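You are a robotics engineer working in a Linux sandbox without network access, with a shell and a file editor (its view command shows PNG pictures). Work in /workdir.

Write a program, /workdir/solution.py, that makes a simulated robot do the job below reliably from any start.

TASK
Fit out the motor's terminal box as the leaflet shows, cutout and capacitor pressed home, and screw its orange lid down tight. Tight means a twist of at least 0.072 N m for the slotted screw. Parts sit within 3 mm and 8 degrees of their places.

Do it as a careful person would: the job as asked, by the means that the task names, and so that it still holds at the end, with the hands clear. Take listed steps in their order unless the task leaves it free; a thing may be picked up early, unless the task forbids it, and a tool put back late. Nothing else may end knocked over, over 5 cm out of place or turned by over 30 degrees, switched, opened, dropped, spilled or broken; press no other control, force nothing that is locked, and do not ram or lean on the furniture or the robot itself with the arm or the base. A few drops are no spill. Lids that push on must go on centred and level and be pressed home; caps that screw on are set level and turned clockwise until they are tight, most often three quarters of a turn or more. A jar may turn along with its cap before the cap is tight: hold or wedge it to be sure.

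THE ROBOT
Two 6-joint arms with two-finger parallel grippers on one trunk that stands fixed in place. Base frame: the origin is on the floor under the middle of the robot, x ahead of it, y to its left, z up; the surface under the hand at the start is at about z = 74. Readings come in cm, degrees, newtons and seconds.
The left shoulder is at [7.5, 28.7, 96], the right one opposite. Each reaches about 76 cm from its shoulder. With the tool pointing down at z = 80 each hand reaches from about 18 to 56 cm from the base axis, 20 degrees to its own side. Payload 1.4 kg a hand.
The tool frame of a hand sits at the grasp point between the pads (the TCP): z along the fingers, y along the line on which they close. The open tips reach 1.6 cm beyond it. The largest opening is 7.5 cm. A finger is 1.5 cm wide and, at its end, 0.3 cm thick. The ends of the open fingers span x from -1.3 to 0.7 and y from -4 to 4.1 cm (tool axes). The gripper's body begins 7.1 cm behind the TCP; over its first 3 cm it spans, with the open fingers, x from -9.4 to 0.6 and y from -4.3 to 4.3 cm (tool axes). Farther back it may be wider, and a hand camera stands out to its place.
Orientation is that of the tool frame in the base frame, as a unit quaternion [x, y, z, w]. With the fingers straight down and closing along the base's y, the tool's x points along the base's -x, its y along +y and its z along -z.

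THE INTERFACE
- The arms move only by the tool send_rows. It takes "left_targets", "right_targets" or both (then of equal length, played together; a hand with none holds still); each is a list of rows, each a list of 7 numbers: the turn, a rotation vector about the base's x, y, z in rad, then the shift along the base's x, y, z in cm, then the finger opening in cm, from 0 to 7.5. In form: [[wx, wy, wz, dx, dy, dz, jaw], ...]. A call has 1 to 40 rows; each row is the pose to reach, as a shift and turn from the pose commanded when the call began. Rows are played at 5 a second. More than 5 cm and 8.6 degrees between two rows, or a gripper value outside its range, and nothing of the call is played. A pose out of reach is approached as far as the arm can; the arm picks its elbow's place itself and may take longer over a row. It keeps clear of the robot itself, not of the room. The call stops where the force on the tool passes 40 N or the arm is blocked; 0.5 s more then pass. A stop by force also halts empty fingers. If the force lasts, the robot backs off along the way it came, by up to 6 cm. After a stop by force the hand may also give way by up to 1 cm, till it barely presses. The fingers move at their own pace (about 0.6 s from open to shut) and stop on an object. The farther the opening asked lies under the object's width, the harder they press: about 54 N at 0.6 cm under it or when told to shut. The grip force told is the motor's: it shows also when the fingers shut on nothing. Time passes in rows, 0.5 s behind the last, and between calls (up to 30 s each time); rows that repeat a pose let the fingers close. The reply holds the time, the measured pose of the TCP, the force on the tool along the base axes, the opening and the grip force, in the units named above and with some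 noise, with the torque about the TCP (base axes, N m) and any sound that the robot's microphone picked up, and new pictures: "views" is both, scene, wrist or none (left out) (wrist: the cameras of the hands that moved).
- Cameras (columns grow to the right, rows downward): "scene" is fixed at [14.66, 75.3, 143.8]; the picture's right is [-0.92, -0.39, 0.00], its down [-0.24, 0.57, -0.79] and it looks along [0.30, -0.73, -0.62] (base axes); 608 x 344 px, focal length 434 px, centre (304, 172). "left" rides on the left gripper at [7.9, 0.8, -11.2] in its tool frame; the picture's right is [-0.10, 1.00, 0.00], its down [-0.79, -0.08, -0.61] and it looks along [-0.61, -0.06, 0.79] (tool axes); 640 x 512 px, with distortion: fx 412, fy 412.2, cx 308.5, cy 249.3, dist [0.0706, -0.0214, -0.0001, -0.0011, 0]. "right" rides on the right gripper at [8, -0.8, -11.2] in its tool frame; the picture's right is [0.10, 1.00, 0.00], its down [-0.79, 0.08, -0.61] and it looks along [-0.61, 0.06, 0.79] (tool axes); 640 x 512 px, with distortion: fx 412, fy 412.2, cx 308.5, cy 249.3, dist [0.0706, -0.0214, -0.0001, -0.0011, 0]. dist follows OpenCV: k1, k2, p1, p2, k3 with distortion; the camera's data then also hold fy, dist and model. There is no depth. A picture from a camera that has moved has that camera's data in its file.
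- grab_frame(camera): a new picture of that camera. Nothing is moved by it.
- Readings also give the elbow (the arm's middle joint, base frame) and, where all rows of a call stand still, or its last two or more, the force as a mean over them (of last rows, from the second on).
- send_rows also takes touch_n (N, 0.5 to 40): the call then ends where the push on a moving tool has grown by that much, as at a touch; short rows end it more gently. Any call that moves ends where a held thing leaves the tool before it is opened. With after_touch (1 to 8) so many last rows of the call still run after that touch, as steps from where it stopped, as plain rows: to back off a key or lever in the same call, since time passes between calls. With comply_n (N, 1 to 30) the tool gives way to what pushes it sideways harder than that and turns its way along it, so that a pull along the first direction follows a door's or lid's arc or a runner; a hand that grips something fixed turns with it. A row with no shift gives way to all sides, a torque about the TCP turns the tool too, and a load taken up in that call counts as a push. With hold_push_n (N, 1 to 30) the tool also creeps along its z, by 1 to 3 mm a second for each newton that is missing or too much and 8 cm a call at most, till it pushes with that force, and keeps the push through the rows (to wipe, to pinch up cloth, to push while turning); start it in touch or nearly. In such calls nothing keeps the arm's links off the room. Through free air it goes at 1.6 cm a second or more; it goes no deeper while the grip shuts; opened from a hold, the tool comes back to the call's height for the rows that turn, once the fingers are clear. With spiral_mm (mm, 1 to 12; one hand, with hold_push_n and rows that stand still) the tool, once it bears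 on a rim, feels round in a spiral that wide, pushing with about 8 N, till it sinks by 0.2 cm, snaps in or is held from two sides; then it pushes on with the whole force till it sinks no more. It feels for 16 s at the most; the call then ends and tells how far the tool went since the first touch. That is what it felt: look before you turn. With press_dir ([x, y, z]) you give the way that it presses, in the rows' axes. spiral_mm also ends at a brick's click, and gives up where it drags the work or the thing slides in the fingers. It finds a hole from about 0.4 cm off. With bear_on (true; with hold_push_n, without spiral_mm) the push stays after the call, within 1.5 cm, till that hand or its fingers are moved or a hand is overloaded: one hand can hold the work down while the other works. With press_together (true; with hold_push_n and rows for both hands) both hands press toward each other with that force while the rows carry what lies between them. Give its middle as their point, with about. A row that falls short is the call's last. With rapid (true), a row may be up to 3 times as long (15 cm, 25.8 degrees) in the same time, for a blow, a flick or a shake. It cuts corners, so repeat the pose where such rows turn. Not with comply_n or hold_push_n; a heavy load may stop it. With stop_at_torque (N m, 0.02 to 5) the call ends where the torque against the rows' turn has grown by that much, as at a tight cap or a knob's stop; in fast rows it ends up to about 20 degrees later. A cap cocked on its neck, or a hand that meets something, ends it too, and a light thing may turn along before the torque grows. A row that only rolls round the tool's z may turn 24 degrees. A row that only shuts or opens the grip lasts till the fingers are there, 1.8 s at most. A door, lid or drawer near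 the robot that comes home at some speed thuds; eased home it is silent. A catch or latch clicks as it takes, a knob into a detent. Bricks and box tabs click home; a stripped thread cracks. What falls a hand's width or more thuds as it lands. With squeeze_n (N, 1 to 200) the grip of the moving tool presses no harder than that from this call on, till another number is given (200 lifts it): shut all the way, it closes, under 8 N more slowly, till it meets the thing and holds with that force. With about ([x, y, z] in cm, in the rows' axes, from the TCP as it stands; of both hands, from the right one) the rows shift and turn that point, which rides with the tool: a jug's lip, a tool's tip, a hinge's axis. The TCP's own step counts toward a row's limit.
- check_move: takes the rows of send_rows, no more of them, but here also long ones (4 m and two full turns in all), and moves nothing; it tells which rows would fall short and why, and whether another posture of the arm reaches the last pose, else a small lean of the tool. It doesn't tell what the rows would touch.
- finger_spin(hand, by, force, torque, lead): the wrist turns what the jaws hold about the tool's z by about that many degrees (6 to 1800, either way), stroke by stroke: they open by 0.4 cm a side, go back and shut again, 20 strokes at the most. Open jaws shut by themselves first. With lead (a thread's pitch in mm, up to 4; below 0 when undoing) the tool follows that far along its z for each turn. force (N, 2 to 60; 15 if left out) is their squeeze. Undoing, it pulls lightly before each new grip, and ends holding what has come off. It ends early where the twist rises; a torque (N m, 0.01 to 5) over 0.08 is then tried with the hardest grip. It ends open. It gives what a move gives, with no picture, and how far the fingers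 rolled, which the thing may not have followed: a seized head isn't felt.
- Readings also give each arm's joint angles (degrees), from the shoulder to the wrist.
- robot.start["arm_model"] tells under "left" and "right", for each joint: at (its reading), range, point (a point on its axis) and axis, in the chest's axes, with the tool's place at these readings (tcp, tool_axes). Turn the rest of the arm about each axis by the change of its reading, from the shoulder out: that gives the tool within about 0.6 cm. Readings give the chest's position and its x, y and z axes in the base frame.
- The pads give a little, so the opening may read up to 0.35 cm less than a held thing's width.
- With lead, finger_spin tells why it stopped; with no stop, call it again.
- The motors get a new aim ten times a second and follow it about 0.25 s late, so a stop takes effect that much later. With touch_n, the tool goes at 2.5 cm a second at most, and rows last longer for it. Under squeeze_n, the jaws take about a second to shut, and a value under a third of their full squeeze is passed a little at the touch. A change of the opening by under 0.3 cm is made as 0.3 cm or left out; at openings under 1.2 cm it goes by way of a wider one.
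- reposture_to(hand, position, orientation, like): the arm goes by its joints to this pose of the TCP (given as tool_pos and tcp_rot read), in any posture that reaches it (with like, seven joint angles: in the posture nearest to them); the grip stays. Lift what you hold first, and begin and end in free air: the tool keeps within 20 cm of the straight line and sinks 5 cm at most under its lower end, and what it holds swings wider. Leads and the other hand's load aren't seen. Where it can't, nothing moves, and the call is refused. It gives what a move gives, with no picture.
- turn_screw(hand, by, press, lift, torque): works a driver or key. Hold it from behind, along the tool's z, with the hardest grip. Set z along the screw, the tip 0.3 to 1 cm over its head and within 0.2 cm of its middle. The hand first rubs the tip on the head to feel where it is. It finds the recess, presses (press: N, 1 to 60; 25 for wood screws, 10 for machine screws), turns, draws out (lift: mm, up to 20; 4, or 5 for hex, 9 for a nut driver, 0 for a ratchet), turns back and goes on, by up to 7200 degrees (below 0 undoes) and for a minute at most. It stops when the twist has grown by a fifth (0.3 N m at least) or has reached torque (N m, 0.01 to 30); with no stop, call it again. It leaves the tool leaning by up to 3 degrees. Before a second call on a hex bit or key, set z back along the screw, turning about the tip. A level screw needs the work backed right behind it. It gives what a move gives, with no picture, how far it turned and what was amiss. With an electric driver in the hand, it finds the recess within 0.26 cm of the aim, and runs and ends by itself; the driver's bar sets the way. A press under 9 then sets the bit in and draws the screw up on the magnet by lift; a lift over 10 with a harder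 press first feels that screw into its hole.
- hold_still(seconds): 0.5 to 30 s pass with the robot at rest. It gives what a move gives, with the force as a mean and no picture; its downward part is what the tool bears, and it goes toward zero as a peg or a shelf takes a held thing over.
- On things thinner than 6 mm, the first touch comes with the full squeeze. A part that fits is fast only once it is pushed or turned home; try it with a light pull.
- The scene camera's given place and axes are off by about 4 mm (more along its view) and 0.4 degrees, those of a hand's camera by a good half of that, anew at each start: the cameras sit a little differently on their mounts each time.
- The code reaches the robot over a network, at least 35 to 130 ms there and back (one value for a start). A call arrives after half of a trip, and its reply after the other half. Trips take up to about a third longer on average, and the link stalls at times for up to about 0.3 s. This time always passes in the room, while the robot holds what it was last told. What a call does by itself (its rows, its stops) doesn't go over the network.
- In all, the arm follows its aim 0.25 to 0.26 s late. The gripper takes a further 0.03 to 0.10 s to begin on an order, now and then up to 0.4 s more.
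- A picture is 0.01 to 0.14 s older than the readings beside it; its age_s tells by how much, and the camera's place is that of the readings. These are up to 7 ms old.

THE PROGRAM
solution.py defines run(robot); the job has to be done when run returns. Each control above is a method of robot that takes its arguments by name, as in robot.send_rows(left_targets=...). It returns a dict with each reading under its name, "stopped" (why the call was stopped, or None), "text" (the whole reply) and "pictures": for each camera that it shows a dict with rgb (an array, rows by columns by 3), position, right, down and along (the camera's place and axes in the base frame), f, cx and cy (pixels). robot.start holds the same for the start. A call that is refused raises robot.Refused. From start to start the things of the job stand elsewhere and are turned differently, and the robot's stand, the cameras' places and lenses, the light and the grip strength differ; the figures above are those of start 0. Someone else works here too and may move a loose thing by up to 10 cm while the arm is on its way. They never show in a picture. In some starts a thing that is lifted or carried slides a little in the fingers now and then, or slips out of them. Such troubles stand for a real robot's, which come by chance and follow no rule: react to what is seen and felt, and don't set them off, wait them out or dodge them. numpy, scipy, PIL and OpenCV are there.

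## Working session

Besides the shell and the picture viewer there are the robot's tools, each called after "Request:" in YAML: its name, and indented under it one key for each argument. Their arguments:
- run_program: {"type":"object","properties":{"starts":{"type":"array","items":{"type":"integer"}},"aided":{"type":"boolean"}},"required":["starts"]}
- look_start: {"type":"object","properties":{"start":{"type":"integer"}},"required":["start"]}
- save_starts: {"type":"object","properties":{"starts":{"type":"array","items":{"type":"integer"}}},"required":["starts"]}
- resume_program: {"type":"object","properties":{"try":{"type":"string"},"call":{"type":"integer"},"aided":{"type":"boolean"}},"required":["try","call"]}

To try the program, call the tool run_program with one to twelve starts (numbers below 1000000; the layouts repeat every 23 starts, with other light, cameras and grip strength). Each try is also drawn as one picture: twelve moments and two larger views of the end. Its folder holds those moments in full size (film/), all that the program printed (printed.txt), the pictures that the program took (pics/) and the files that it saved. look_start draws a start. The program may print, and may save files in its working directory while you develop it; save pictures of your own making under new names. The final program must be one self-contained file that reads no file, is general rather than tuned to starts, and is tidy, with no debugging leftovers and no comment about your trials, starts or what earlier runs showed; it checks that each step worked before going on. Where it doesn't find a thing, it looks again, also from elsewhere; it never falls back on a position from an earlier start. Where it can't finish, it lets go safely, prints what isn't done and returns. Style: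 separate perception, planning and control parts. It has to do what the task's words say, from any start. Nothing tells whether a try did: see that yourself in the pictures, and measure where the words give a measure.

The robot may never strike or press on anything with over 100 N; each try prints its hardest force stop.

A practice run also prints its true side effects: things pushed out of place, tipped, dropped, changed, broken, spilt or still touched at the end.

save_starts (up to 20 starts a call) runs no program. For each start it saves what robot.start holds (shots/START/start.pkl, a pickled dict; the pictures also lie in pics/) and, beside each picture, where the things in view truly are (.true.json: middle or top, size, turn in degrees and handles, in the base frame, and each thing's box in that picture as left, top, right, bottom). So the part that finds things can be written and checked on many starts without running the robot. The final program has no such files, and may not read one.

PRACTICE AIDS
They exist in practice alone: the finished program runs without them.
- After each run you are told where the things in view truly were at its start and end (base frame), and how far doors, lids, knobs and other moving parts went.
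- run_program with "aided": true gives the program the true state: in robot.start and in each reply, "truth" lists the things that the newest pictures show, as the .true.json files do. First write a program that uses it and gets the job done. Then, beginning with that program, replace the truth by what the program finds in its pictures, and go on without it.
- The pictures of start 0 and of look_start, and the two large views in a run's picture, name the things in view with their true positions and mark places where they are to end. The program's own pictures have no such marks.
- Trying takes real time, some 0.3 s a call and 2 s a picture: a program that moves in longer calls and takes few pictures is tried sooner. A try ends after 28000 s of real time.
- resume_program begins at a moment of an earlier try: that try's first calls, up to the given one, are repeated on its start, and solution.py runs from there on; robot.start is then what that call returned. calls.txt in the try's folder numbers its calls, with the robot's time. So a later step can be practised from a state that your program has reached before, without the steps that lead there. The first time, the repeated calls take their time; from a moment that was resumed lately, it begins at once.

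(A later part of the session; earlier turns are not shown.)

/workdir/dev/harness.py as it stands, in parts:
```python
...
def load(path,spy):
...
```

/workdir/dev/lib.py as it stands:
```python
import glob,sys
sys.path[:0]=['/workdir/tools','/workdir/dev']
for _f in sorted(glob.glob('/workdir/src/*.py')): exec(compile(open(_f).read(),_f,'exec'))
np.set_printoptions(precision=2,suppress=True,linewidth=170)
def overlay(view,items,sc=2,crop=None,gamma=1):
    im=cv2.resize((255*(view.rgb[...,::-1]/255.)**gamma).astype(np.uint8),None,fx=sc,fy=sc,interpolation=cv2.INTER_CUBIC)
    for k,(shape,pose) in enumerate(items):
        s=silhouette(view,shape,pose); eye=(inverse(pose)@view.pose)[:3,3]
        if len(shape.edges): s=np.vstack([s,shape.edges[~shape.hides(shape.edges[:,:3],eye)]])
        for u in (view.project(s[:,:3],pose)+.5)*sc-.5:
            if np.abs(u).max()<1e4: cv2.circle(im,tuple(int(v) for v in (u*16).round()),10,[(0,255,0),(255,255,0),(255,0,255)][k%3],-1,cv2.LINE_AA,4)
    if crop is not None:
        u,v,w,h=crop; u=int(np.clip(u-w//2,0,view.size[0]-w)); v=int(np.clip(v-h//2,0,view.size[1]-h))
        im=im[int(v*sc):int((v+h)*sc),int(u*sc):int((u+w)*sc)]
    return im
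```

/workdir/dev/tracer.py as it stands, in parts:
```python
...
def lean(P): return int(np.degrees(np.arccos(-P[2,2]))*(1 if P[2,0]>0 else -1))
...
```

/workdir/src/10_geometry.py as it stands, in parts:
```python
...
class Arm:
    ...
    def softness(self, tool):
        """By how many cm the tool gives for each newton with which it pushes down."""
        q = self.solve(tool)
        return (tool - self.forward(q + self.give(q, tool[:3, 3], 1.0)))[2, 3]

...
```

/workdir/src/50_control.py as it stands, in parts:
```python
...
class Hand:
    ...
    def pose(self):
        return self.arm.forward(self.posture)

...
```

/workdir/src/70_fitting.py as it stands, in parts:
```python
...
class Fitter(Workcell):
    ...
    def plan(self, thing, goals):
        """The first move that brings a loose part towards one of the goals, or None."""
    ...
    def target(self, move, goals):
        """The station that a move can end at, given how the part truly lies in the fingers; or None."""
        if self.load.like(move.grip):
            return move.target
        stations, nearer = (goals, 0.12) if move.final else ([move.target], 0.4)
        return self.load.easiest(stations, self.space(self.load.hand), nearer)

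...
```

```bash
cd /workdir && sed -n 285,466p src/40_planning.py
```

```text
    def rough_costs(self, space, grasps):
        tools = self.pose @ grasps.tool
        cost = lean_cost(tools) + self.delicate * (0.8 * np.maximum(lean_of(tools) - 44, 0) + 2.5 * (tools[:, 2, 0] < 0))
        cost += 0.3 * max(np.linalg.norm((self.pose[:3, 3] - space.arm.base)[:2]) - self.reach, 0)
        open_ = np.flatnonzero(np.isfinite(cost))
        cost[open_] += space.strain(space.arm.solve(tools[open_]))
        if DECK.distance(self.pose[None, :3, 3])[0] < 16:
            cameras = (shift(z=self.rise) @ tools @ CAMERA_MOUNT[space.name])[:, :3, 3]
            for share in np.linspace(0.2, 0.9, 8):
                cost[DECK.distance(cameras + share * (self.pose[:3, 3] - cameras)) < 0.6] = np.inf
        return cost

    def costs(self, space, grasps, wanted):
        """The cost of each wanted grasp here, with the straight way up from it."""
        cost = np.where(wanted, self.rough_costs(space, grasps), np.inf)
        for width in np.unique(grasps.width):
            opening = min(width + self.spare, FULL_OPENING)
            for height, weight in ((0, 1.0), (self.rise, 0.3), (self.rise / 3, 0.0)):
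                open_ = np.flatnonzero(np.isfinite(cost) & (grasps.width == width))
                more = space.work_cost(shift(z=height) @ self.pose @ grasps.tool[open_], opening, self.touch)
                cost[open_] += np.where(np.isfinite(more), weight * np.minimum(more, 99), np.inf)
        return cost


def on_bench(part, pose):
    touch, reach = (-0.05, 49) if part is SCREW else (0.15, np.inf)
    return Station(pose, BENCH_SPARE, BENCH_RISE, touch, reach=reach)


def bench_stops(part, rests, space, clutter, box, count=4):
    """Stations at free places of the bench, in every direction that fits: some that are easy to reach for each
    arm, and some for both. A part that has to be turned over may also be let go while it still leans."""
    steps, core = np.arange(-38, 39), min(part.radius, part.high[0] + 1.0)
    places = np.array([(x, y, 0) for x in steps for y in steps]) + (*box[:2, 3], TABLE_Z + 0.5)
    places = places[clutter.bare_around(places, max(int(core), 4))]
    room = space.distance(places, 20) - core
    left, right = (np.abs(np.linalg.norm((places - base)[:, :2], axis=1) - 36) for base in ARM_BASE.values())
    merit = np.where(room > 1.0, 3 * np.sqrt(room.clip(0, 10)), -np.inf) - 0.8 * np.maximum(9 - clutter.inland(places), 0)
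    ways = [(rest, twin) for rest in rests for twin in ((0, 180) if part.yaw_range(rest) > 180 and rest else (0,))]
    poses, body = [], carried_balls(part, np.eye(4))[:, :3]
    for effort in [np.maximum(left, right), left, right] * count:
        if np.isfinite(merit).any():
            place = places[np.argmax(merit - 0.3 * effort)]
            merit[np.linalg.norm(places - place, axis=1) < 6] = -np.inf
            poses += [part.resting(rest, place, yaw) @ frame(rz(twin)) for yaw in range(0, 360, 30) for rest, twin in ways]
    stops = [on_bench(part, pose) for pose in poses if space.distance(apply(pose, body), 3).min() > 1.3]
    turned_over = any(0 < rest < len(FLAT_RESTS) for rest in rests)
    for flat, tip in zip(stops * turned_over, itertools.cycle((ry(13), rx(13), ry(-13), rx(-13), ry(13)))):
        tipped = flat.pose @ frame(tip)
        if np.abs(flat.pose[2, :3]).max() > 0.99:
            stops.append(on_bench(part, shift(z=TABLE_Z - apply(tipped, part.shape.points)[:, 2].min()) @ tipped))
            stops[-1].settles = flat
    return stops


class Move:
    """One pick and place: by which hand, with which grasp, and whereto. The jaws come with the tool at a pose in
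    the part's frame; if that is askew, they turn the part as they shut and it ends with another grip. A move with
    a stroke doesn't grip at all, but rakes the part along the bench."""

    def __init__(self, hand, tool, width, target, final, cost):
        self.hand, self.tool, self.width, self.target, self.final, self.cost = hand, tool, width, target, final, cost
        self.grip, self.opening, self.askew, self.sink = inverse(tool), min(width + BENCH_SPARE, FULL_OPENING), False, 0.0
        self.stroke = None

    def doubtful(self):
        return self.askew and self.cost > 8


def plan_moves(part, source, goals, stops, spaces):
    """The cheapest chain of moves from a station to one of the goals, by way of stops on the bench if needed."""
    grasps = all_grasps(part)
    own = np.tile(grasps.cost + 4.0, len(spaces))
    everything = np.ones(len(own), bool)

    def exact(station, wanted):
        return np.concatenate([station.costs(s, grasps, w) for s, w in zip(spaces, np.split(wanted, len(spaces)))])

    def move(column, target, final, cost):
        hand, index = divmod(column, len(grasps.cost))
        return Move(spaces[hand].name, grasps.tool[index], grasps.width[index], target, final, cost)

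    take = exact(source, everything) + own
    at_goals = np.array([exact(goal, everything) for goal in goals])
    leave = 2 * at_goals.min(0)
    if not (np.isfinite(take).any() and np.isfinite(leave).any()):
        return None
    column = int(np.argmin(take + leave))
    best = [move(column, goals[at_goals[:, column].argmin()], True, (take + leave)[column])]
    if best[0].cost < take.min() + leave.min() + 4.0:
        return best
    stops = stops()
    table = np.array([np.concatenate([s.rough_costs(space, grasps) for space in spaces]) for s in stops])
    checked, settled = np.zeros(len(stops), bool), np.array([stops.index(stop.settles) for stop in stops], int)
    for most in (2, 3, 4):
        while len(stops):
            held, rested = [take], []
            for _ in range(most - 1):
                rested.append((held[-1] + table).min(1))
                held.append((rested[-1][:, None] + table[settled]).min(0) + own)
            column = int(np.argmin(held[-1] + leave))
            cost = (held[-1] + leave)[column]
            if not cost < best[0].cost:
                break
            moves, used = [move(column, goals[at_goals[:, column].argmin()], True, cost)], []
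            for before, at_stop in zip(held[-2::-1], rested[::-1]):
                used.append(int(np.argmin(at_stop + table[settled, column])))
                column = int(np.argmin(before + table[used[-1]]))
                moves.insert(0, move(column, stops[used[-1]], False, cost))
            used += list(settled[used])
            if checked[used].all():
                best = moves
                break
            for row in set(used):
                if not checked[row]:
                    table[row], checked[row] = exact(stops[row], np.isfinite(table[row])), True
        if np.isfinite(best[0].cost):
            return best
    return None


def cheapest_ways(kind, ways, rng):
    """The cheapest ways of a kind and their costs, found by varying the better ones of a lot less and less."""
    ways = ways[np.isfinite(kind.poses(ways)[2])][:1500]
    for spread in np.geomspace(0.16, 0.02, 2 * len(kind.steps) - 2 if len(ways) else 0):
        ways = ways[np.argsort(kind.costs(ways, 10))[:30]]
        varied = np.repeat(ways, 10, 0) + rng.normal(0, spread, (10 * len(ways), len(kind.steps))) * kind.steps
        ways = np.vstack([ways, np.clip(varied, *kind.bounds)])
    best = sorted(zip(kind.costs(ways, np.inf), ways), key=first)[:8] if len(ways) else []
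    return [(cost, way, kind) for cost, way in best if np.isfinite(cost)]


class Pinches:
    """Ways to pinch a lying part askew. Each is a square grasp's number, the shares of the greatest tilt and yaw
    by which the tool is turned away from that, and how far the jaws push the part along the bench as they shut."""

    steps = (12, 1, 1, 2)

    def __init__(self, thing, space, width, spare):
        self.thing, self.space, self.width, self.opening = thing, space, width, min(width + spare, FULL_OPENING)
        self.crowded = Space(space.arm, space.obstacles + part_obstacles(thing.part, thing.pose))
        self.grasps = all_grasps(thing.part)
        squares, balls = thing.pose @ self.grasps.tool, hand_balls(space.name, width)
        clear = (apply(squares, balls[:, :3])[..., 2] - balls[:, 3])[:, balls[:, 2] < -7].min(1) > TABLE_Z + 0.5
        self.level = np.flatnonzero(clear & (self.grasps.width == width) & (np.abs(squares[:, 2, 1]) < 0.3))
        self.bounds = (0, -1, -1, -1), (len(self.level) - 1, 1, 1, 1)

    def poses(self, ways):
        """The shut tool's poses with the fingertips clear of the bench, the grips that result, and their costs."""
        part, chosen, (tilt, yaw, push) = self.thing.part, self.level[ways[:, 0].astype(int)], ways[:, 1:].T
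        square, most = self.thing.pose @ self.grasps.tool[chosen], {LID: (18, 28), SCREW: (16, 50)}.get(part, (58, 50))
        facing, pivot = rz(heading(square[:, :3, 1].T)), apply(square, [Z])[:, 0]
        turn = rz(most[1] * yaw) @ facing @ ry(most[0] * tilt) @ np.swapaxes(facing, 1, 2)
        tools = frame(turn, pivot) @ frame(pos=-pivot) @ square
        lowest = apply(tools, finger_shape(self.width).points)[..., 2].min(1)
        back = frame(pos=np.outer(np.maximum(TABLE_Z - lowest, 0) / np.minimum(tools[:, 2, 2], -0.1), Z))
        tools, grips = tools @ back, inverse(self.grasps.tool[chosen] @ back)
        tools[:, :2, 3] += push[:, None] * unit(tools[:, :2, 1])
        depth = apply(grips, part.holds[0][2][:1])[:, 0, 2] * (part is not LID)
        cost = self.grasps.cost[chosen] + 5 * (tilt**2 + yaw**2 + push**2) + 8 * np.maximum(depth - 1.2, 0) + lean_cost(tools) / 2
        return tools, grips, np.where(depth < TIP_Z + 0.1, cost + self.space.strain(self.space.arm.solve(tools)), np.inf)

    def sinks(self, tools):
        return (self.opening - self.width) / 2 * np.abs(tools[..., 2, 1])

    def costs(self, ways, penalty):
        tools, _, cost = self.poses(ways)
        low, high = (frame(pos=np.outer(self.sinks(tools) + z, Z)) @ tools for z in (0.3, BENCH_RISE))
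        cost += sum(self.crowded.work_cost(raised, self.opening, 0.25, penalty) for raised in (low, high)) / 2
        cost[~self.space.in_view(high, self.thing.pose[:3, 3] + Z / 2)] += penalty
        return cost + self.space.work_cost(tools, self.width, -0.05, penalty) + self.opening - self.width

    def best(self, rng):
        return cheapest_ways(self, rng.uniform(*self.bounds, (25000, 4)) * (1, 1, 1, 0.3), rng) if len(self.level) else []


def plan_fetch(thing, stops, spaces, rng):
    """A move that brings a part which cannot be gripped squarely to a better place on the bench; or None."""
    stops = [on_bench(thing.part, shift(z=0.3) @ s.pose) for s in stops if np.linalg.norm((s.pose - thing.pose)[:2, 3]) > 5]
    widths = np.unique(all_grasps(thing.part).width)
    kinds = [Pinches(thing, *choice) for choice in itertools.product(spaces, widths, (1.6, 2.6))]
```

```bash
cd /workdir && grep -n "def find_at_fingertips" -A45 src/37_bench.py; grep -n "def softness" -A10 src/*.py; cat src/50_control.py
```

```text
343:def find_at_fingertips(view, thing, level):
344-    """The pose of a thing on the bench, which the fingertips have felt at this level. Where it doesn't stand
345-    out in the picture, it is taken to be on the line of sight to where it was last seen."""
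346-    height = thing.part.rests[thing.rest][2, 3] + (level - 0.055 - TABLE_Z if level < PERCHED else 0.1)
347-    start = frame(thing.pose[:3, :3], view.on_level(view.project(thing.pose[None, :3, 3]), height)[0])
348-    seen = refit_resting(view, thing.part, start, turned_belief(start[:3, :3], (0.3, 0.3, 4), (0.4, 0.4, 0.005)), 1.2)
349-    return start if seen is None else seen
350-
351-
352-@functools.lru_cache(maxsize=2)
353-def bare_metal(view):
354-    return np.minimum(tones(view).grey, 1 - redness(view))
355-
356-
357-def fit_screw(view, shape, start, prior, reaches, **options):
358-    """The fit of a screw or of its head, whose share also counts how much of the head shows bare metal."""
359-    fit = fit_shape(view, shape, start, prior, reaches, **options)
360-    head = view.paint(HEAD, fit.pose) & ~view.blind
361-    fit.share = (fit.share + min(bare_metal(view)[head].sum() / (0.7 * head.sum() + 1), 1)) / 2
362-    return fit
363-
364-
365-def find_seated(view, part, pose, screens):
366-    """The pose of a part that should be at a pose, if the picture shows it there or close by; else None."""
367-    fitter = fit_screw if part is SCREW else fit_shape
368-    starts = [pose, best_shift(view, part.shape, pose, 0.8, screens)]
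369-    fits = [fitter(view, part.shape, s, belief(4, 0.3), (5, 3, 2, 2), anchor=pose, screens=screens) for s in starts]
370-    fit = max(fits, key=lambda f: f.share)
371-    return fit.pose if fit.share > 0.55 else None
372-
373-
374-def walls_in_view(view, box):
375-    """The long wall and the end wall that a picture shows well. At a glancing angle their edges merge."""
376-    eye = (inverse(box) @ view.pose)[:3, 3]
377-    return np.sign(eye[:2]) * (np.abs(eye[:2]) - (BOX_X, BOX_Y) > 0.3 * eye[2])
378-
379-
380-def track_box(view, shape, known, prior, screens, wide):
381-    """The fit of the open or closed box near a known pose. Long edges can hold a fit that is off along them, so
382-    it is also tried from beside; a poor one, or a wide search, from farther off and turned."""
383-
384-    def best_from(starts):
385-        return max((fit_shape(view, shape, s, prior, (7, 5, 3, 2, 2), screens=screens) for s in starts), key=lambda f: f.share)
386-
387-    fit = best_from([known, best_shift(view, shape, known, 1.2, screens)])
388-    if fit.share < 0.88:
src/10_geometry.py:162:    def softness(self, tool):
src/10_geometry.py-163-        """By how many cm the tool gives for each newton with which it pushes down."""
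src/10_geometry.py-164-        q = self.solve(tool)
src/10_geometry.py-165-        return (tool - self.forward(q + self.give(q, tool[:3, 3], 1.0)))[2, 3]
src/10_geometry.py-166-
src/10_geometry.py-167-    def error(self, q):
src/10_geometry.py-168-        """The true joint angles less those read: the offsets, and the links' sag under their own weight."""
src/10_geometry.py-169-        tool, _, points = self.chain(q)
src/10_geometry.py-170-        centres = [*(points[1:4] + points[2:5]) / 2, apply(tool, [(-3.5, 0, -11)])[0]]
src/10_geometry.py-171-        sags = [self.give(q, c, w) * (np.arange(6) < n) for c, w, n in zip(centres, LINK_WEIGHTS, (2, 3, 4, 6))]
src/10_geometry.py-172-        return self.offsets + UNSEEN_GIVE * sum(sags)


# ======================================================================================
# Control of one arm. Poses and postures are true ones: the readings corrected by the calibration.
# ======================================================================================

PLAY, STRAIGHTEST_ELBOW, MOST_GIVE = np.radians([1.1, 28.0, 10.0])
HARDEST_PRESS, EMPTY = 30, 0.25


class Trouble(Exception):
    """A step went wrong in a way that looking again and starting over may mend."""


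class Stopped(Trouble):
    """The robot ended a call early."""


class Missing(Trouble):
    """A part was not found, or something else is wrong that starting over will not mend."""


class Hand:
    def __init__(self, robot, name):
        self.robot, self.name = robot, name
        self.told, self.arm, self.mount, self.wood = Arm(name), Arm(name), CAMERA_MOUNT[name], None
        self.snapped, self.anchored, self.misses = False, True, []
        self.take(robot.start)
        self.command, self.lead = self.read.copy(), np.zeros(6)
        self.jaw = float(np.clip(self.opening, 0, FULL_OPENING))

    def take(self, reply):
        """Fuses the rounded joint angles and the rounded tool pose of a reply."""
        name, side = self.name, 1 if self.name == "left" else -1
        angles = np.radians(reply[name + "_joint angles"])[[0, 1, 3, 4, 5, 6]]
        joints = (angles - (0, 0, 0, 0, np.pi / 2, 0)) * (-side, 1, 1, 1, side, side)
        tool = frame(Rotation.from_quat(reply[name + "_tcp_rot"]).as_matrix(), reply[name + "_tool_pos"])
        model = self.told.forward(joints)
        miss = np.r_[log_rot(tool[:3, :3] @ model[:3, :3].T), tool[:3, 3] - model[:3, 3], np.zeros(6)]
        scale = np.r_[[1e-3] * 3, [7e-3] * 3, [6e-4] * 6]
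        rows = np.vstack([self.told.jacobian(joints), np.eye(6)]) / scale[:, None]
        self.read = joints + np.linalg.lstsq(rows, miss / scale, rcond=None)[0]
        self.opening, self.force = reply[name + "_opening"], np.array(reply[name + "_force"])
        self.reply = reply

    @property
    def posture(self):
        return self.read + self.arm.error(self.read)

    @property
    def pose(self):
        return self.arm.forward(self.posture)

    def play(self, commands, jaws, **options):
        """Plays one row for each command (joint angles as they are read)."""
        origin, tools = self.told.forward(self.command), self.told.forward(np.array(commands))
        rows = np.c_[log_rot(tools[:, :3, :3] @ origin[:3, :3].T), tools[:, :3, 3] - origin[:3, 3], jaws]
        try:
            self.take(self.robot.send_rows(**{self.name + "_targets": rows.tolist()}, **options))
        except self.robot.Refused as refusal:
            raise Stopped(f"a move was refused ({refusal})") from refusal
        self.command, self.jaw = commands[-1], jaws[-1]
        self.snapped |= "snap" in self.reply["text"] or "click" in self.reply["text"]
        if self.reply["stopped"] or "out of reach" in self.reply["text"]:
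            reason = self.reply["stopped"] or f"a pose was out of the {self.name} arm's reach"
            self.anchor()
            raise Stopped(reason)

    def anchor(self):
        """Commands the pose that is read. Rows count from the commanded pose, which a stop leaves unknown."""
        self.command, self.lead, self.anchored = self.read.copy(), np.zeros(6), False
        tool = self.told.forward(self.command)
        pose = {"position": tool[:3, 3].tolist(), "orientation": Rotation.from_matrix(tool[:3, :3]).as_quat().tolist()}
        with contextlib.suppress(self.robot.Refused):
            self.take(self.robot.reposture_to(hand=self.name, like=list(self.reply[self.name + "_joint angles"]), **pose))
            self.anchored = not self.reply["stopped"]

    def send(self, commands, pace=1.0, **options):
        """Goes through commands, split into rows of a length that the robot takes. The elbow is kept bent, as a
        stretched arm neither keeps its course nor reads forces well."""
        rows, last = [], self.command
        for command in commands:
            command = command + max(STRAIGHTEST_ELBOW - command[2], 0) * np.array([0, -0.5, 1, -0.5, 0, 0])
            probe = self.told.forward(last + (command - last) * np.linspace(0, 1, 9)[:, None])
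            length = np.linalg.norm(np.diff(probe[:, :3, 3], axis=0), axis=1).max() * 8 / 3.5
            turn = max(angle_between(probe[:-1], probe[1:]).max() * 8 / 8.0, np.degrees(np.abs(command - last).max()) / 9.0)
            count = int(max(length, turn) / pace) + 1
            rows += [last + (command - last) * k / count for k in range(1, count + 1)]
            last = command
        for first in range(0, len(rows), 20):
            self.play(rows[first : first + 20], [self.jaw] * len(rows[first : first + 20]), **options)

    def rest(self, rows=2):
        self.send([self.command] * rows)

    def follow(self, postures, pace=1.0, **options):
        self.send([q - self.arm.error(q - self.arm.offsets) + self.lead for q in postures], pace, **options)

    def reach(self, pose, pace=0.5, **options):
        """Goes straight to a pose."""
        here = self.pose
        turn, way = log_rot(pose[:3, :3] @ here[:3, :3].T), pose[:3, 3] - here[:3, 3]
        count = int(max(np.linalg.norm(way) / 3.0, np.degrees(np.linalg.norm(turn)) / 6.0) / pace) + 1
        shares = np.arange(1, count + 1) / count
        poses = np.array([frame(exp_rot(s * turn) @ here[:3, :3], here[:3, 3] + s * way) for s in shares])
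        self.follow(self.arm.solve(poses), **options)

    def settle(self, pose, tolerance=(0.08, 0.08, 0.2), tries=4, point=(0, 0, TIP_Z)):
        """Goes to a pose in free air and corrects the command till the arm has come to rest close to it."""
        goal = self.arm.solve(pose)
        for _ in range(tries):
            self.reach(pose)
            miss = (apply(pose, [point]) - apply(self.pose, [point]))[0]
            if np.all(np.abs(miss) < tolerance) and angle_between(pose, self.pose) < 1.0:
                return True
            self.lead = np.clip(self.lead + 0.7 * (goal - self.posture), -0.08, 0.08)
        return False

    def dip(self, pose, high, low):
        """Rises to one height over a pose and comes straight down to another. Every joint comes in from the same
        side each time, so that friction and play shift the landing by the same amount."""
        line = self.arm.solve(np.array([shift(z=z) @ pose for z in np.linspace(high, low, int((high - low) / 0.25) + 2)]))
        way = (line[0] - line[-1]) / (high - low)
        aside = np.where(way > 0, 1, -1) * np.maximum(PLAY - 0.7 * np.abs(way), 0) * (1, 0.3, 0, 0, 1, 1)
        self.lead = np.zeros(6)
        self.follow([line[0], line[0] + aside, line[0] + aside, line[0] + 0.3 * aside, line[0], *line, line[-1]])

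    def land(self, pose, high, low, tries=6):
        """Dips over a pose till the readings say that the tool is right above it; returns the pose commanded."""
        command = pose
        for count in range(tries):
            self.dip(command, high, low)
            miss = twist(inverse(self.pose) @ shift(z=low) @ pose)
            if np.linalg.norm(miss * (6, 6, 6, 1, 1, 0.4)) < 0.05 + 0.015 * count:
                break
            command = command @ from_twist(miss / (1 + 0.3 * count))
        return command

    def bear(self, pose, point, newtons, rows=2):
        """Pushes straight down at a point: each joint is commanded on by as much as it gives under that load.
        Returns False if it has to push less hard, as the robot would take the arm for blocked."""
        posture = self.arm.solve(pose)
        give = self.arm.give(posture, point, newtons)
        excess = max(np.abs(give).max() / MOST_GIVE, 1.0)
        self.follow([posture + give / excess] * rows, 0.5)
        return excess == 1.0

    def press(self, pose, point):
        """Pushes down harder and harder till something snaps: as far as it can by the joints' give, and from there
        on by letting the robot creep."""
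        bearing = True
        for newtons in (*range(4, HARDEST_PRESS, 3), *[HARDEST_PRESS] * 5):
            if self.snapped:
                break
            if bearing:
                bearing = self.bear(pose, point, newtons) and newtons < 24
            else:
                self.play([self.command] * 8, [self.jaw] * 8, hold_push_n=newtons, press_dir=[0, 0, -1])
                self.anchored = False
        if not self.anchored:
            self.anchor()

    def ease(self):
        """Takes back whatever the arm presses with."""
        self.lead = np.zeros(6)
        self.follow([self.posture], 0.5)

    def set_jaw(self, opening, squeeze=200):
        self.jaw = float(np.clip(opening, 0, FULL_OPENING))
        self.send([self.command], squeeze_n=squeeze)

    def look(self):
        view = View(self.robot.grab_frame(camera=self.name)["pictures"][self.name])
        view.read = self.told.solve(view.pose @ inverse(CAMERA_MOUNT[self.name]))
        view.hand, view.opening = self.name, self.opening
        return self.place(view)

    def place(self, view):
        """Gives one of this hand's views the camera pose that the present calibration implies."""
        view.tool = self.arm.forward(view.read + self.arm.error(view.read))
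        view.pose, view.wood = view.tool @ self.mount, self.wood
        view.blind = view.paint(finger_shape(view.opening, np.vstack([FINGER, FINGER_ROOT[1:]])), view.tool, 3)
        view.blind[BODY_ROW:] = True
        return view
```

```bash
cd /workdir/dev && ls ../runs/085_start167/*.ck ../runs/085_start168/*.ck ../runs/085_start165/*.ck; grep CHECKPOINT ../runs/085_start167/log.txt ../runs/085_start168/log.txt ../runs/085_start165/log.txt ../runs/085_start169/log.txt; cat > t44.py <<'E'
from harness import *
from tracer import lean
import sys
for run in sys.argv[1:]:
    c=load(f'/workdir/runs/{run}/s5.ck',None)
    seats=[hole@turn for hole in c.holes for turn in SCREW.seats]
    goals=c.goals(SCREW,seats)
    for th in c.loose:
        if th.part is not SCREW: continue
        t0=time.time(); mv=c.plan(th,goals)
        if mv is None: print(run,th.pose[:2,3],None); continue
        T=th.pose@mv.tool; h=c.hands[mv.hand]
        print(run,th.pose[:2,3].round(1),mv.hand,'final' if mv.final else 'rake' if mv.stroke is not None else f'stop {mv.target.pose[:2,3]}',f'lean {lean(T)} cost {mv.cost:.1f} askew {mv.askew} soft {h.arm.softness(T):.2f}',round(time.time()-t0),flush=True)
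E
python t44.py 085_start167 085_start168 085_start172
```

```text
../runs/085_start165/survey.ck
../runs/085_start167/s1.ck
../runs/085_start167/s10.ck
../runs/085_start167/s11.ck
../runs/085_start167/s12.ck
../runs/085_start167/s2.ck
../runs/085_start167/s3.ck
../runs/085_start167/s4.ck
../runs/085_start167/s5.ck
../runs/085_start167/s6.ck
../runs/085_start167/s7.ck
../runs/085_start167/s8.ck
../runs/085_start167/s9.ck
../runs/085_start167/survey.ck
../runs/085_start168/s1.ck
../runs/085_start168/s10.ck
../runs/085_start168/s2.ck
../runs/085_start168/s3.ck
../runs/085_start168/s4.ck
../runs/085_start168/s5.ck
../runs/085_start168/s6.ck
../runs/085_start168/s7.ck
../runs/085_start168/s8.ck
../runs/085_start168/s9.ck
../runs/085_start168/survey.ck
../runs/085_start167/log.txt:CHECKPOINT survey call 65 t=136.3
../runs/085_start167/log.txt:CHECKPOINT s1 call 102 t=230.4
../runs/085_start167/log.txt:CHECKPOINT s2 call 146 t=307.4
../runs/085_start167/log.txt:CHECKPOINT s3 call 193 t=387.9
../runs/085_start167/log.txt:CHECKPOINT s4 call 226 t=437.2
../runs/085_start167/log.txt:CHECKPOINT s5 call 262 t=500.4
../runs/085_start167/log.txt:CHECKPOINT s6 call 303 t=582.7
../runs/085_start167/log.txt:CHECKPOINT s7 call 367 t=702.9
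../runs/085_start167/log.txt:CHECKPOINT s8 call 451 t=857.7
../runs/085_start167/log.txt:CHECKPOINT s9 call 769 t=1696.5
../runs/085_start167/log.txt:CHECKPOINT s10 call 811 t=1818.7
../runs/085_start167/log.txt:CHECKPOINT s11 call 1085 t=2498.8
../runs/085_start167/log.txt:CHECKPOINT s12 call 1128 t=2630.5
../runs/085_start168/log.txt:CHECKPOINT survey call 68 t=146.7
../runs/085_start168/log.txt:CHECKPOINT s1 call 108 t=226.0
../runs/085_start168/log.txt:CHECKPOINT s2 call 160 t=295.9
../runs/085_start168/log.txt:CHECKPOINT s3 call 232 t=421.7
../runs/085_start168/log.txt:CHECKPOINT s4 call 289 t=528.1
../runs/085_start168/log.txt:CHECKPOINT s5 call 376 t=686.9
../runs/085_start168/log.txt:CHECKPOINT s6 call 609 t=1207.4
../runs/085_start168/log.txt:CHECKPOINT s7 call 747 t=1473.8
../runs/085_start168/log.txt:CHECKPOINT s8 call 831 t=1627.6
../runs/085_start168/log.txt:CHECKPOINT s9 call 1172 t=2333.0
../runs/085_start168/log.txt:CHECKPOINT s10 call 1214 t=2437.4
../runs/085_start165/log.txt:CHECKPOINT survey call 62 t=131.1
../runs/085_start169/log.txt:CHECKPOINT survey call 69 t=149.0
../runs/085_start169/log.txt:CHECKPOINT s1 call 107 t=229.3
../runs/085_start169/log.txt:CHECKPOINT s2 call 156 t=311.2
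../runs/085_start169/log.txt:CHECKPOINT s3 call 220 t=413.4
../runs/085_start169/log.txt:CHECKPOINT s4 call 343 t=759.7
../runs/085_start169/log.txt:CHECKPOINT s5 call 419 t=903.3
../runs/085_start169/log.txt:CHECKPOINT s6 call 478 t=1012.6
../runs/085_start169/log.txt:CHECKPOINT s7 call 757 t=1548.9
../runs/085_start169/log.txt:CHECKPOINT s8 call 927 t=1904.3
../runs/085_start169/log.txt:CHECKPOINT s9 call 1101 t=2265.8
../runs/085_start169/log.txt:CHECKPOINT s10 call 1143 t=2380.0
085_start167 [40.   2.2] left stop [34.4 13.9] lean 5 cost 13.4 askew False soft 0.30 10
085_start167 [ 50.  -38.6] right stop [34.4 -7.1] lean -5 cost 13.6 askew False soft 0.30 10
085_start167 [ 36.2 -24.1] right final lean -39 cost 9.3 askew False soft 0.18 5
085_start167 [65.1 -5.2] right stop [30.4 10.9] lean -45 cost 30.0 askew False soft 0.79 9
085_start168 [38.7 11.3] left stop [36.57 33.06] lean 0 cost 14.4 askew False soft 0.20 10
085_start168 [30.8  1.3] right stop [32.57 -5.94] lean -44 cost 28.4 askew False soft 0.30 8
085_start168 [33.2  7.8] left stop [41.57 37.06] lean -15 cost 16.4 askew False soft 0.18 6
085_start168 [ 50.2 -15.4] right stop [32.57 -5.94] lean -30 cost 20.2 askew False soft 0.42 7
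085_start172 [ 34.5 -11.1] right final lean -39 cost 9.3 askew False soft 0.31 7
085_start172 [ 54.  -32.8] right stop [42.8 -1.9] lean 0 cost 2.9 askew True soft 0.34 20
085_start172 [ 48.7 -41.3] right stop [44.8 -7.9] lean 0 cost 13.3 askew False soft 0.30 11
085_start172 [ 17.5 -36.3] right rake lean -34 cost 17.9 askew False soft 0.20 24
```

```bash
cd /workdir/dev && cat resurvey.py; sed -n 1,260p ../src/37_bench.py
```

```text
from harness import *
def resurvey(run,last,like):
    """rebuilds the survey of an unaided try from its pictures; like: a checkpoint of the same start"""
    c=load(like,None)
    for h in c.hands.values(): h.arm=Arm(h.name); h.mount=CAMERA_MOUNT[h.name]; h.wood=None
    c.views=[view_at(run,n,c) for n,p in sorted(pic_files(run).items()) if n<=last and 'scene' not in p]
    c.sightings={}; c.clutter=None; c.placed=[]
    c.calibrate(); c.map_bench(list(PARTS)+[SCREW]*3)
    return c


# ======================================================================================
# Perception: the bench's wood, what stands on it, and which part lies where.
# ======================================================================================

TALLEST, PERCHED = 27, TABLE_Z + 0.85
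LEAFLET_WIDTH, LEAFLET_SLOPE = 42, 1.9


def hues(image):
    """How warm, how green and how bright each pixel is. The cameras flatten a bright red, which is made up for."""
    red, green, blue = np.moveaxis(image, -1, 0)
    total = red + blue + 4
    greenness = (2 * green - red - blue) / total - 0.06 * ramp(red, 150, 240)
    return np.stack([(red - blue) / total, greenness, (red + green + blue) / 3 + 1], -1)


def wood_colour(views, box):
    """The bench's warmth and greenness in these pictures, taken from a ring around the motor."""
    ring = np.vstack([circle(*box[:2, 3], TABLE_Z, radius, 90)[:, :3] for radius in (11, 15, 19)])
    seen = [hues(view.lookup(view.image, view.project(ring[in_sight(view, view.pose, ring, box)]))) for view in views]
    return np.median(np.vstack(seen), 0)[:2]


def ramp(values, low, high):
    return np.clip((values - low) / (high - low), 0, 1).astype(np.float32)


def convex_outline(mask, share):
    """The convex hull of those pieces of a mask that have at least this share of the largest one's size."""
    _, labels, stats, _ = cv2.connectedComponentsWithStats(mask.astype(np.uint8))
    sizes = stats[:, cv2.CC_STAT_AREA] * (np.arange(len(stats)) > 0)
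    hull = np.zeros(mask.shape, np.uint8)
    if sizes.max() > 0:
        fill_hull(hull, np.argwhere((sizes >= share * sizes.max())[labels])[:, ::-1])
    return hull > 0


class Tones:
    """A picture against the wood around each pixel: its warmth, its light, and maps of grey, brass, orange and
    wood. Orange may be paled by glare."""

    def __init__(self, view):
        warm, green, light = np.moveaxis(hues(view.image), -1, 0)
        warm = warm / view.wood[0]
        alike = (np.abs(green - view.wood[1]) < 0.04) & (warm > 0.55) & (warm < 1.25) & ~view.blind
        typical = alike & (np.abs(warm - 1) < 0.12)
        level = np.median(light[typical]) if typical.sum() > 500 else np.median(light)
        weight = grown(alike & (light < 2.2 * level) & (light > 0.3 * level), -2).astype(np.float32)

        def blurred(image):
            small = cv2.resize(image.astype(np.float32), None, fx=0.125, fy=0.125, interpolation=cv2.INTER_AREA)
            return cv2.resize(cv2.GaussianBlur(small, (0, 0), 2.5), image.shape[::-1])

        share = blurred(weight) + 0.01
        self.warm = (warm * share / (blurred(weight * warm) + 0.01)).astype(np.float32)
        self.light = (light * share / (blurred(weight * light) + 0.01 * level)).astype(np.float32)
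        seam = 2 * int(0.08 * view.focal[0] / max(view.pose[2, 3] - TABLE_Z, 10) + 0.6) + 1
        seamless = cv2.morphologyEx(self.light, cv2.MORPH_CLOSE, np.ones((seam, seam)))
        self.grey = np.maximum(ramp(self.warm, 0.9, 0.5) * ramp(self.warm, -1.6, -1.0), ramp(seamless, 0.47, 0.27))
        self.brass = ramp(self.warm, 1.1, 1.35) * ramp(self.light, 0.35, 0.6)
        glare = ramp(view.image[..., 0], 235, 250) * ramp(warm, 0.35, 0.55) * (~alike | (self.light > 1.15))
        self.orange = np.maximum(redness(view), 0.8 * glare)
        wood = alike & (np.abs(self.warm - 1) < 0.22) & (self.light > 0.4) & (self.light < 1.6)
        self.wood = cv2.medianBlur(wood.astype(np.uint8), 5) > 0
        self.beyond = ~grown(convex_outline(self.wood, 0.15), -2)


@functools.lru_cache(maxsize=6)
def tones(view):
    return Tones(view)


class Clutter:
    """A map of the bench: where bare wood was seen, and how high unknown things may stand everywhere else."""

    def __init__(self, box, radius=62):
        self.steps = np.stack(np.meshgrid(*[np.arange(-radius, radius + 1)] * 2, 0, indexing="ij"), -1)[:, :, 0]
        self.pose, self.extent = shift(*box[:2, 3], TABLE_Z), np.array([radius, radius, TALLEST])
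        self.cells = apply(self.pose, self.steps)
        self.free = np.zeros((TALLEST, *self.cells.shape[:2]), bool)
        self.bare, self.leaflet, self.slack = self.free[0].copy(), None, 0.0
        self.explained = {MOTOR: self.footprint(MOTOR, box, 3), PLATFORM: self.footprint(PLATFORM, np.eye(4), 1)}

    @property
    def known(self):
        """The places of the things that are known by themselves, and therefore left off the map."""
        return np.any(list(self.explained.values()), 0)

    def carve(self, view):
        """Marks the places as free beyond which the picture shows wood."""
        inner = cv2.distanceTransform(np.pad(tones(view).wood, 1).astype(np.uint8), cv2.DIST_L2, 3)[1:-1, 1:-1]
        for level, free in enumerate(self.free):
            wanted = ~free & ~self.bare
            local = apply(inverse(view.pose), self.cells[wanted] + level * Z)
            pixels, depth = view.lens(local), local[:, 2]
            room = view.lookup(inner, pixels) * view.inside(pixels) * depth / view.focal[0]
            free[wanted] = (room > 0.25 + 0.012 * depth) & (depth > 3) & (depth < 75)
            self.bare = self.free[0].copy()

    def footprint(self, shape, pose, margin=2):
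        mask = np.zeros(self.bare.shape, np.uint8)
        fill_hull(mask, (apply(pose, shape.points) - self.cells[0, 0])[:, 1::-1])
        return grown(mask, margin)

    def find_leaflet(self):
        """The pose of the leaflet's straight foot, which has bare wood before it and none behind; or None."""
        empty = (grown(grown(self.bare, 1), -1) | self.known | ~self.top).astype(np.float32)
        kernel = np.repeat(np.r_[[0.5] * 2, [-1.0] * 6][:, None], LEAFLET_WIDTH - 3, 1) / (LEAFLET_WIDTH - 3)
        middle, options = len(empty) // 2, [(0.5, None)]
        for turn in rz(heading(self.pose[:2, 3]) + np.arange(-60, 60, 1.5)):
            turned = ndimage.map_coordinates(empty, np.moveaxis(self.steps @ turn.T + middle, -1, 0)[:2], order=1, cval=1)
            score = cv2.filter2D(turned, -1, kernel, anchor=(kernel.shape[1] // 2, 2))
            _, merit, _, (aside, back) = cv2.minMaxLoc(score[middle + 8 : middle + 40, middle - 30 : middle + 30])
            options.append((merit, self.pose @ frame(turn) @ shift(back + 8, aside - 30)))
        return max(options, key=first)[1]

    def past_leaflet(self, places):
        """How far places are behind the leaflet's foot, and how far beyond its ends."""
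        back, aside, _ = np.moveaxis(apply(inverse(self.leaflet), places), -1, 0)
        return back, np.abs(aside) - LEAFLET_WIDTH / 2

    def rebuild(self):
        """Works out the bench's outline and the distances to the clutter. A thin shaft may have been carved
        away, so whatever is not low counts up to where a long stretch was seen to be free. Clutter that reaches
        into the margin around a part counts as low there."""
        self.top = convex_outline(grown(grown(self.bare, -1), 1), 1.0)
        stretches = np.array([self.free[level : level + 8].all(0) for level in range(TALLEST - 8)])
        low, high = (np.where(free.any(0), free.argmax(0), TALLEST) for free in (self.free, stretches))
        height = np.where(grown(self.top, -1) & ~self.known, np.where(low > 5, high, low), 0)
        margin = self.known & ~grown(self.known, -2) & ~self.explained[MOTOR] & (low > 3) & (low < 9)
        height[margin & ndimage.binary_dilation(height > 2, iterations=2, mask=margin)] = 2
        tall = grown(grown(height > 13, -1), 2)
        height = np.where(tall, TALLEST, np.where(height > 1, np.clip(np.where(height > 13, low, height) - 2, 2, 11), 0))
        self.leaflet = self.find_leaflet() if self.leaflet is None else self.leaflet
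        if self.leaflet is not None:
            back, beside = self.past_leaflet(self.cells)
            card = np.clip(LEAFLET_SLOPE * (back + 1.5), 2, TALLEST)
            height = np.where((back > -2) & (beside < 3), np.minimum(height, card), height)
            height = np.where((back > 0) & (back < 20) & (beside < 0), card, height)
        self.field = ndimage.distance_transform_edt(np.arange(TALLEST + 12) >= height[..., None]).astype(np.float32)

    def distance(self, points):
        return ndimage.map_coordinates(self.field, (points - self.cells[0, 0]).T, order=1, mode="nearest") + self.slack

    def cell(self, places):
        return tuple(np.clip(np.round(places - self.cells[0, 0])[..., :2], 0, len(self.bare) - 1).astype(int).T)

    def on_top(self, place):
        """Whether a place is on the open part of the bench."""
        back, beside = (0, 0) if self.leaflet is None else self.past_leaflet(place[None])
        return grown(self.top, 2)[self.cell(place)] and not (back > 1 and beside < 2)

    def inland(self, places):
        """How far places are from the bench's edge."""
        return ndimage.distance_transform_edt(self.top)[self.cell(places)]

    def bare_around(self, places, radius):
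        return grown(grown(grown(self.bare, 1), -1) | (self.known & self.top), -radius)[self.cell(places)]


class Spot:
    """A patch in one picture that might be a part: its place on the bench and its area in square cm."""

    def __init__(self, view, place, area, clearness):
        self.view, self.place, self.area, self.clearness = view, place, area, clearness


def off_bench(view, box):
    """The pixels that show the hand, the motor or what is beyond the bench."""
    ahead = apply(inverse(view.pose), [box[:3, 3] - 7 * Z])[0, 2] > 0
    return view.blind | tones(view).beyond | (view.paint(MOTOR, box, 4) & ahead)


def find_spots(view, box):
    """The grey or orange patches of a picture that have wood around them."""
    tone, hidden, spots = tones(view), off_bench(view, box), []
    for region, level, areas in ((tone.grey, 0.6, (0.25, 30)), (tone.orange, 1.5, (35, 260))):
        count, labels, stats, centres = cv2.connectedComponentsWithStats(((region > 0.5) & ~hidden).astype(np.uint8))
        places = view.on_level(centres, TABLE_Z + level)
        distances = np.linalg.norm(places - view.pose[:3, 3], axis=1)
        depths = np.maximum(apply(inverse(view.pose), places)[:, 2], 1)
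        area = stats[:, cv2.CC_STAT_AREA] * depths**3 / distances / view.focal.prod()
        for label in np.flatnonzero((area > areas[0]) & (area < areas[1]) & (distances < 65)):
            width = int(0.5 * view.focal[0] / distances[label]) + 1
            patch = np.pad(labels == label, 2 * width)
            ring = grown(patch, 2 * width) & ~grown(patch, width)
            seen = np.pad(~hidden, 2 * width)[ring]
            wood = np.pad(tone.wood & ~hidden, 2 * width)[ring]
            if label and seen.mean() > 0.3 and wood.sum() > 0.5 * seen.sum():
                spots.append(Spot(view, places[label], area[label], wood.mean() * wood.sum() / seen.sum() * 30 / (15 + distances[label])))
    return spots


def group_spots(spots):
    """Lists of the spots that show one and the same thing, the clearest first."""
    groups = []
    for spot in sorted(spots, key=lambda s: -s.clearness):
        apart = [np.linalg.norm((g[0].place - spot.place)[:2]) - 0.45 * np.sqrt(g[0].area) for g in groups]
        apart = [a + 9 * ((g[0].area > 32) != (spot.area > 32)) for a, g in zip(apart, groups)]
        if apart and min(apart) < 1.1:
            groups[int(np.argmin(apart))].append(spot)
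        else:
            groups.append([spot])
    return groups


def marks_score(view, part, pose):
    """How well the picture's colours agree with the part's white, black and brass faces, from -1 to 1."""
    if not part.marks:
        return 1.0 if part is LID else 0.6
    points, normals, colours = (np.array(column) for column in zip(*part.marks))
    eye = (inverse(pose) @ view.pose)[:3, 3]
    facing = np.sum(unit(eye - points) * normals, 1)
    pixels = view.project(points, pose)
    weight = np.clip(2.5 * facing - 0.8, 0, 1) * view.sees(pixels) * ~part.shape.hides(points, eye, 0.06)
    around = pixels[:, None] + np.vstack([np.zeros(2), CORNERS]) * 0.1 * view.focal[0] / np.linalg.norm(eye)
    light = ramp(sample(tones(view).light, around).max(1), 0.75, 1.15)
    warm = ramp(sample(tones(view).warm, around).max(1), 0.45, 0.8)
    brass = sample(tones(view).brass, around).max(1)
    shades = {"white": light * (1 - warm), "black": (1 - light) * (1 - brass), "brass": np.maximum(brass, light * warm)}
    agree = np.select([colours == name for name in shades], list(shades.values()))
    return np.sum(weight * (2 * agree - 1)) / (weight.sum() + 0.5)


def part_region(view, part):
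    if part is LID:
        return tones(view).orange
    return np.maximum(tones(view).grey, tones(view).brass) if part is CUTOUT else tones(view).grey


def rough_matches(view, part, poses, reach, hidden):
    """A score for each pose of a resting part, and the pose moved by up to reach cm to where it matches best."""
    vote = np.where(hidden, 0, 2 * part_region(view, part) - 1).astype(np.float32)
    pixels = int(reach * view.focal[0] / np.linalg.norm(poses[0][:3, 3] - view.pose[:3, 3])) + 1
    matches = [cover_score(view, part.shape, pose, vote, pixels) for pose in poses]
    return np.array([score + 0.25 * marks_score(view, part, pose) for score, pose in matches]), [m[1] for m in matches]


def refine_resting(view, part, pose, hidden):
    """The exact fit of a resting part from a rough pose."""
    prior = turned_belief(pose[:3, :3], (0.5, 0.5, 15), (1, 1, 0.2))
    fit = fit_shape(view, part.shape, pose, prior, (6, 4, 3), part_region(view, part), hidden)
    return fit_shape(view, part.shape, fit.pose, prior, (3, 2, 2), None, hidden, pose)


class Thing:
    """A part as it lies on the bench; the lead is that of its score over any other way to lie."""

    def __init__(self, part, rest, pose, score=1.0, lead=1.0):
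        self.part, self.rest, self.score, self.lead = part, rest, score, lead
        self.pose = part.resting(rest, pose[:3, 3], heading((pose @ inverse(part.rests[rest]))[:3, 0]))

    def on_box(self):
        return self.pose[2, 3] > RIM_Z - BOX_HEIGHT

    def shows_as(self, spot):
        near = np.linalg.norm((spot.place - self.pose[:3, 3])[:2]) < 1.6 + self.part.radius / 3
        return near and self.part.areas[0] < spot.area < self.part.areas[1]
```

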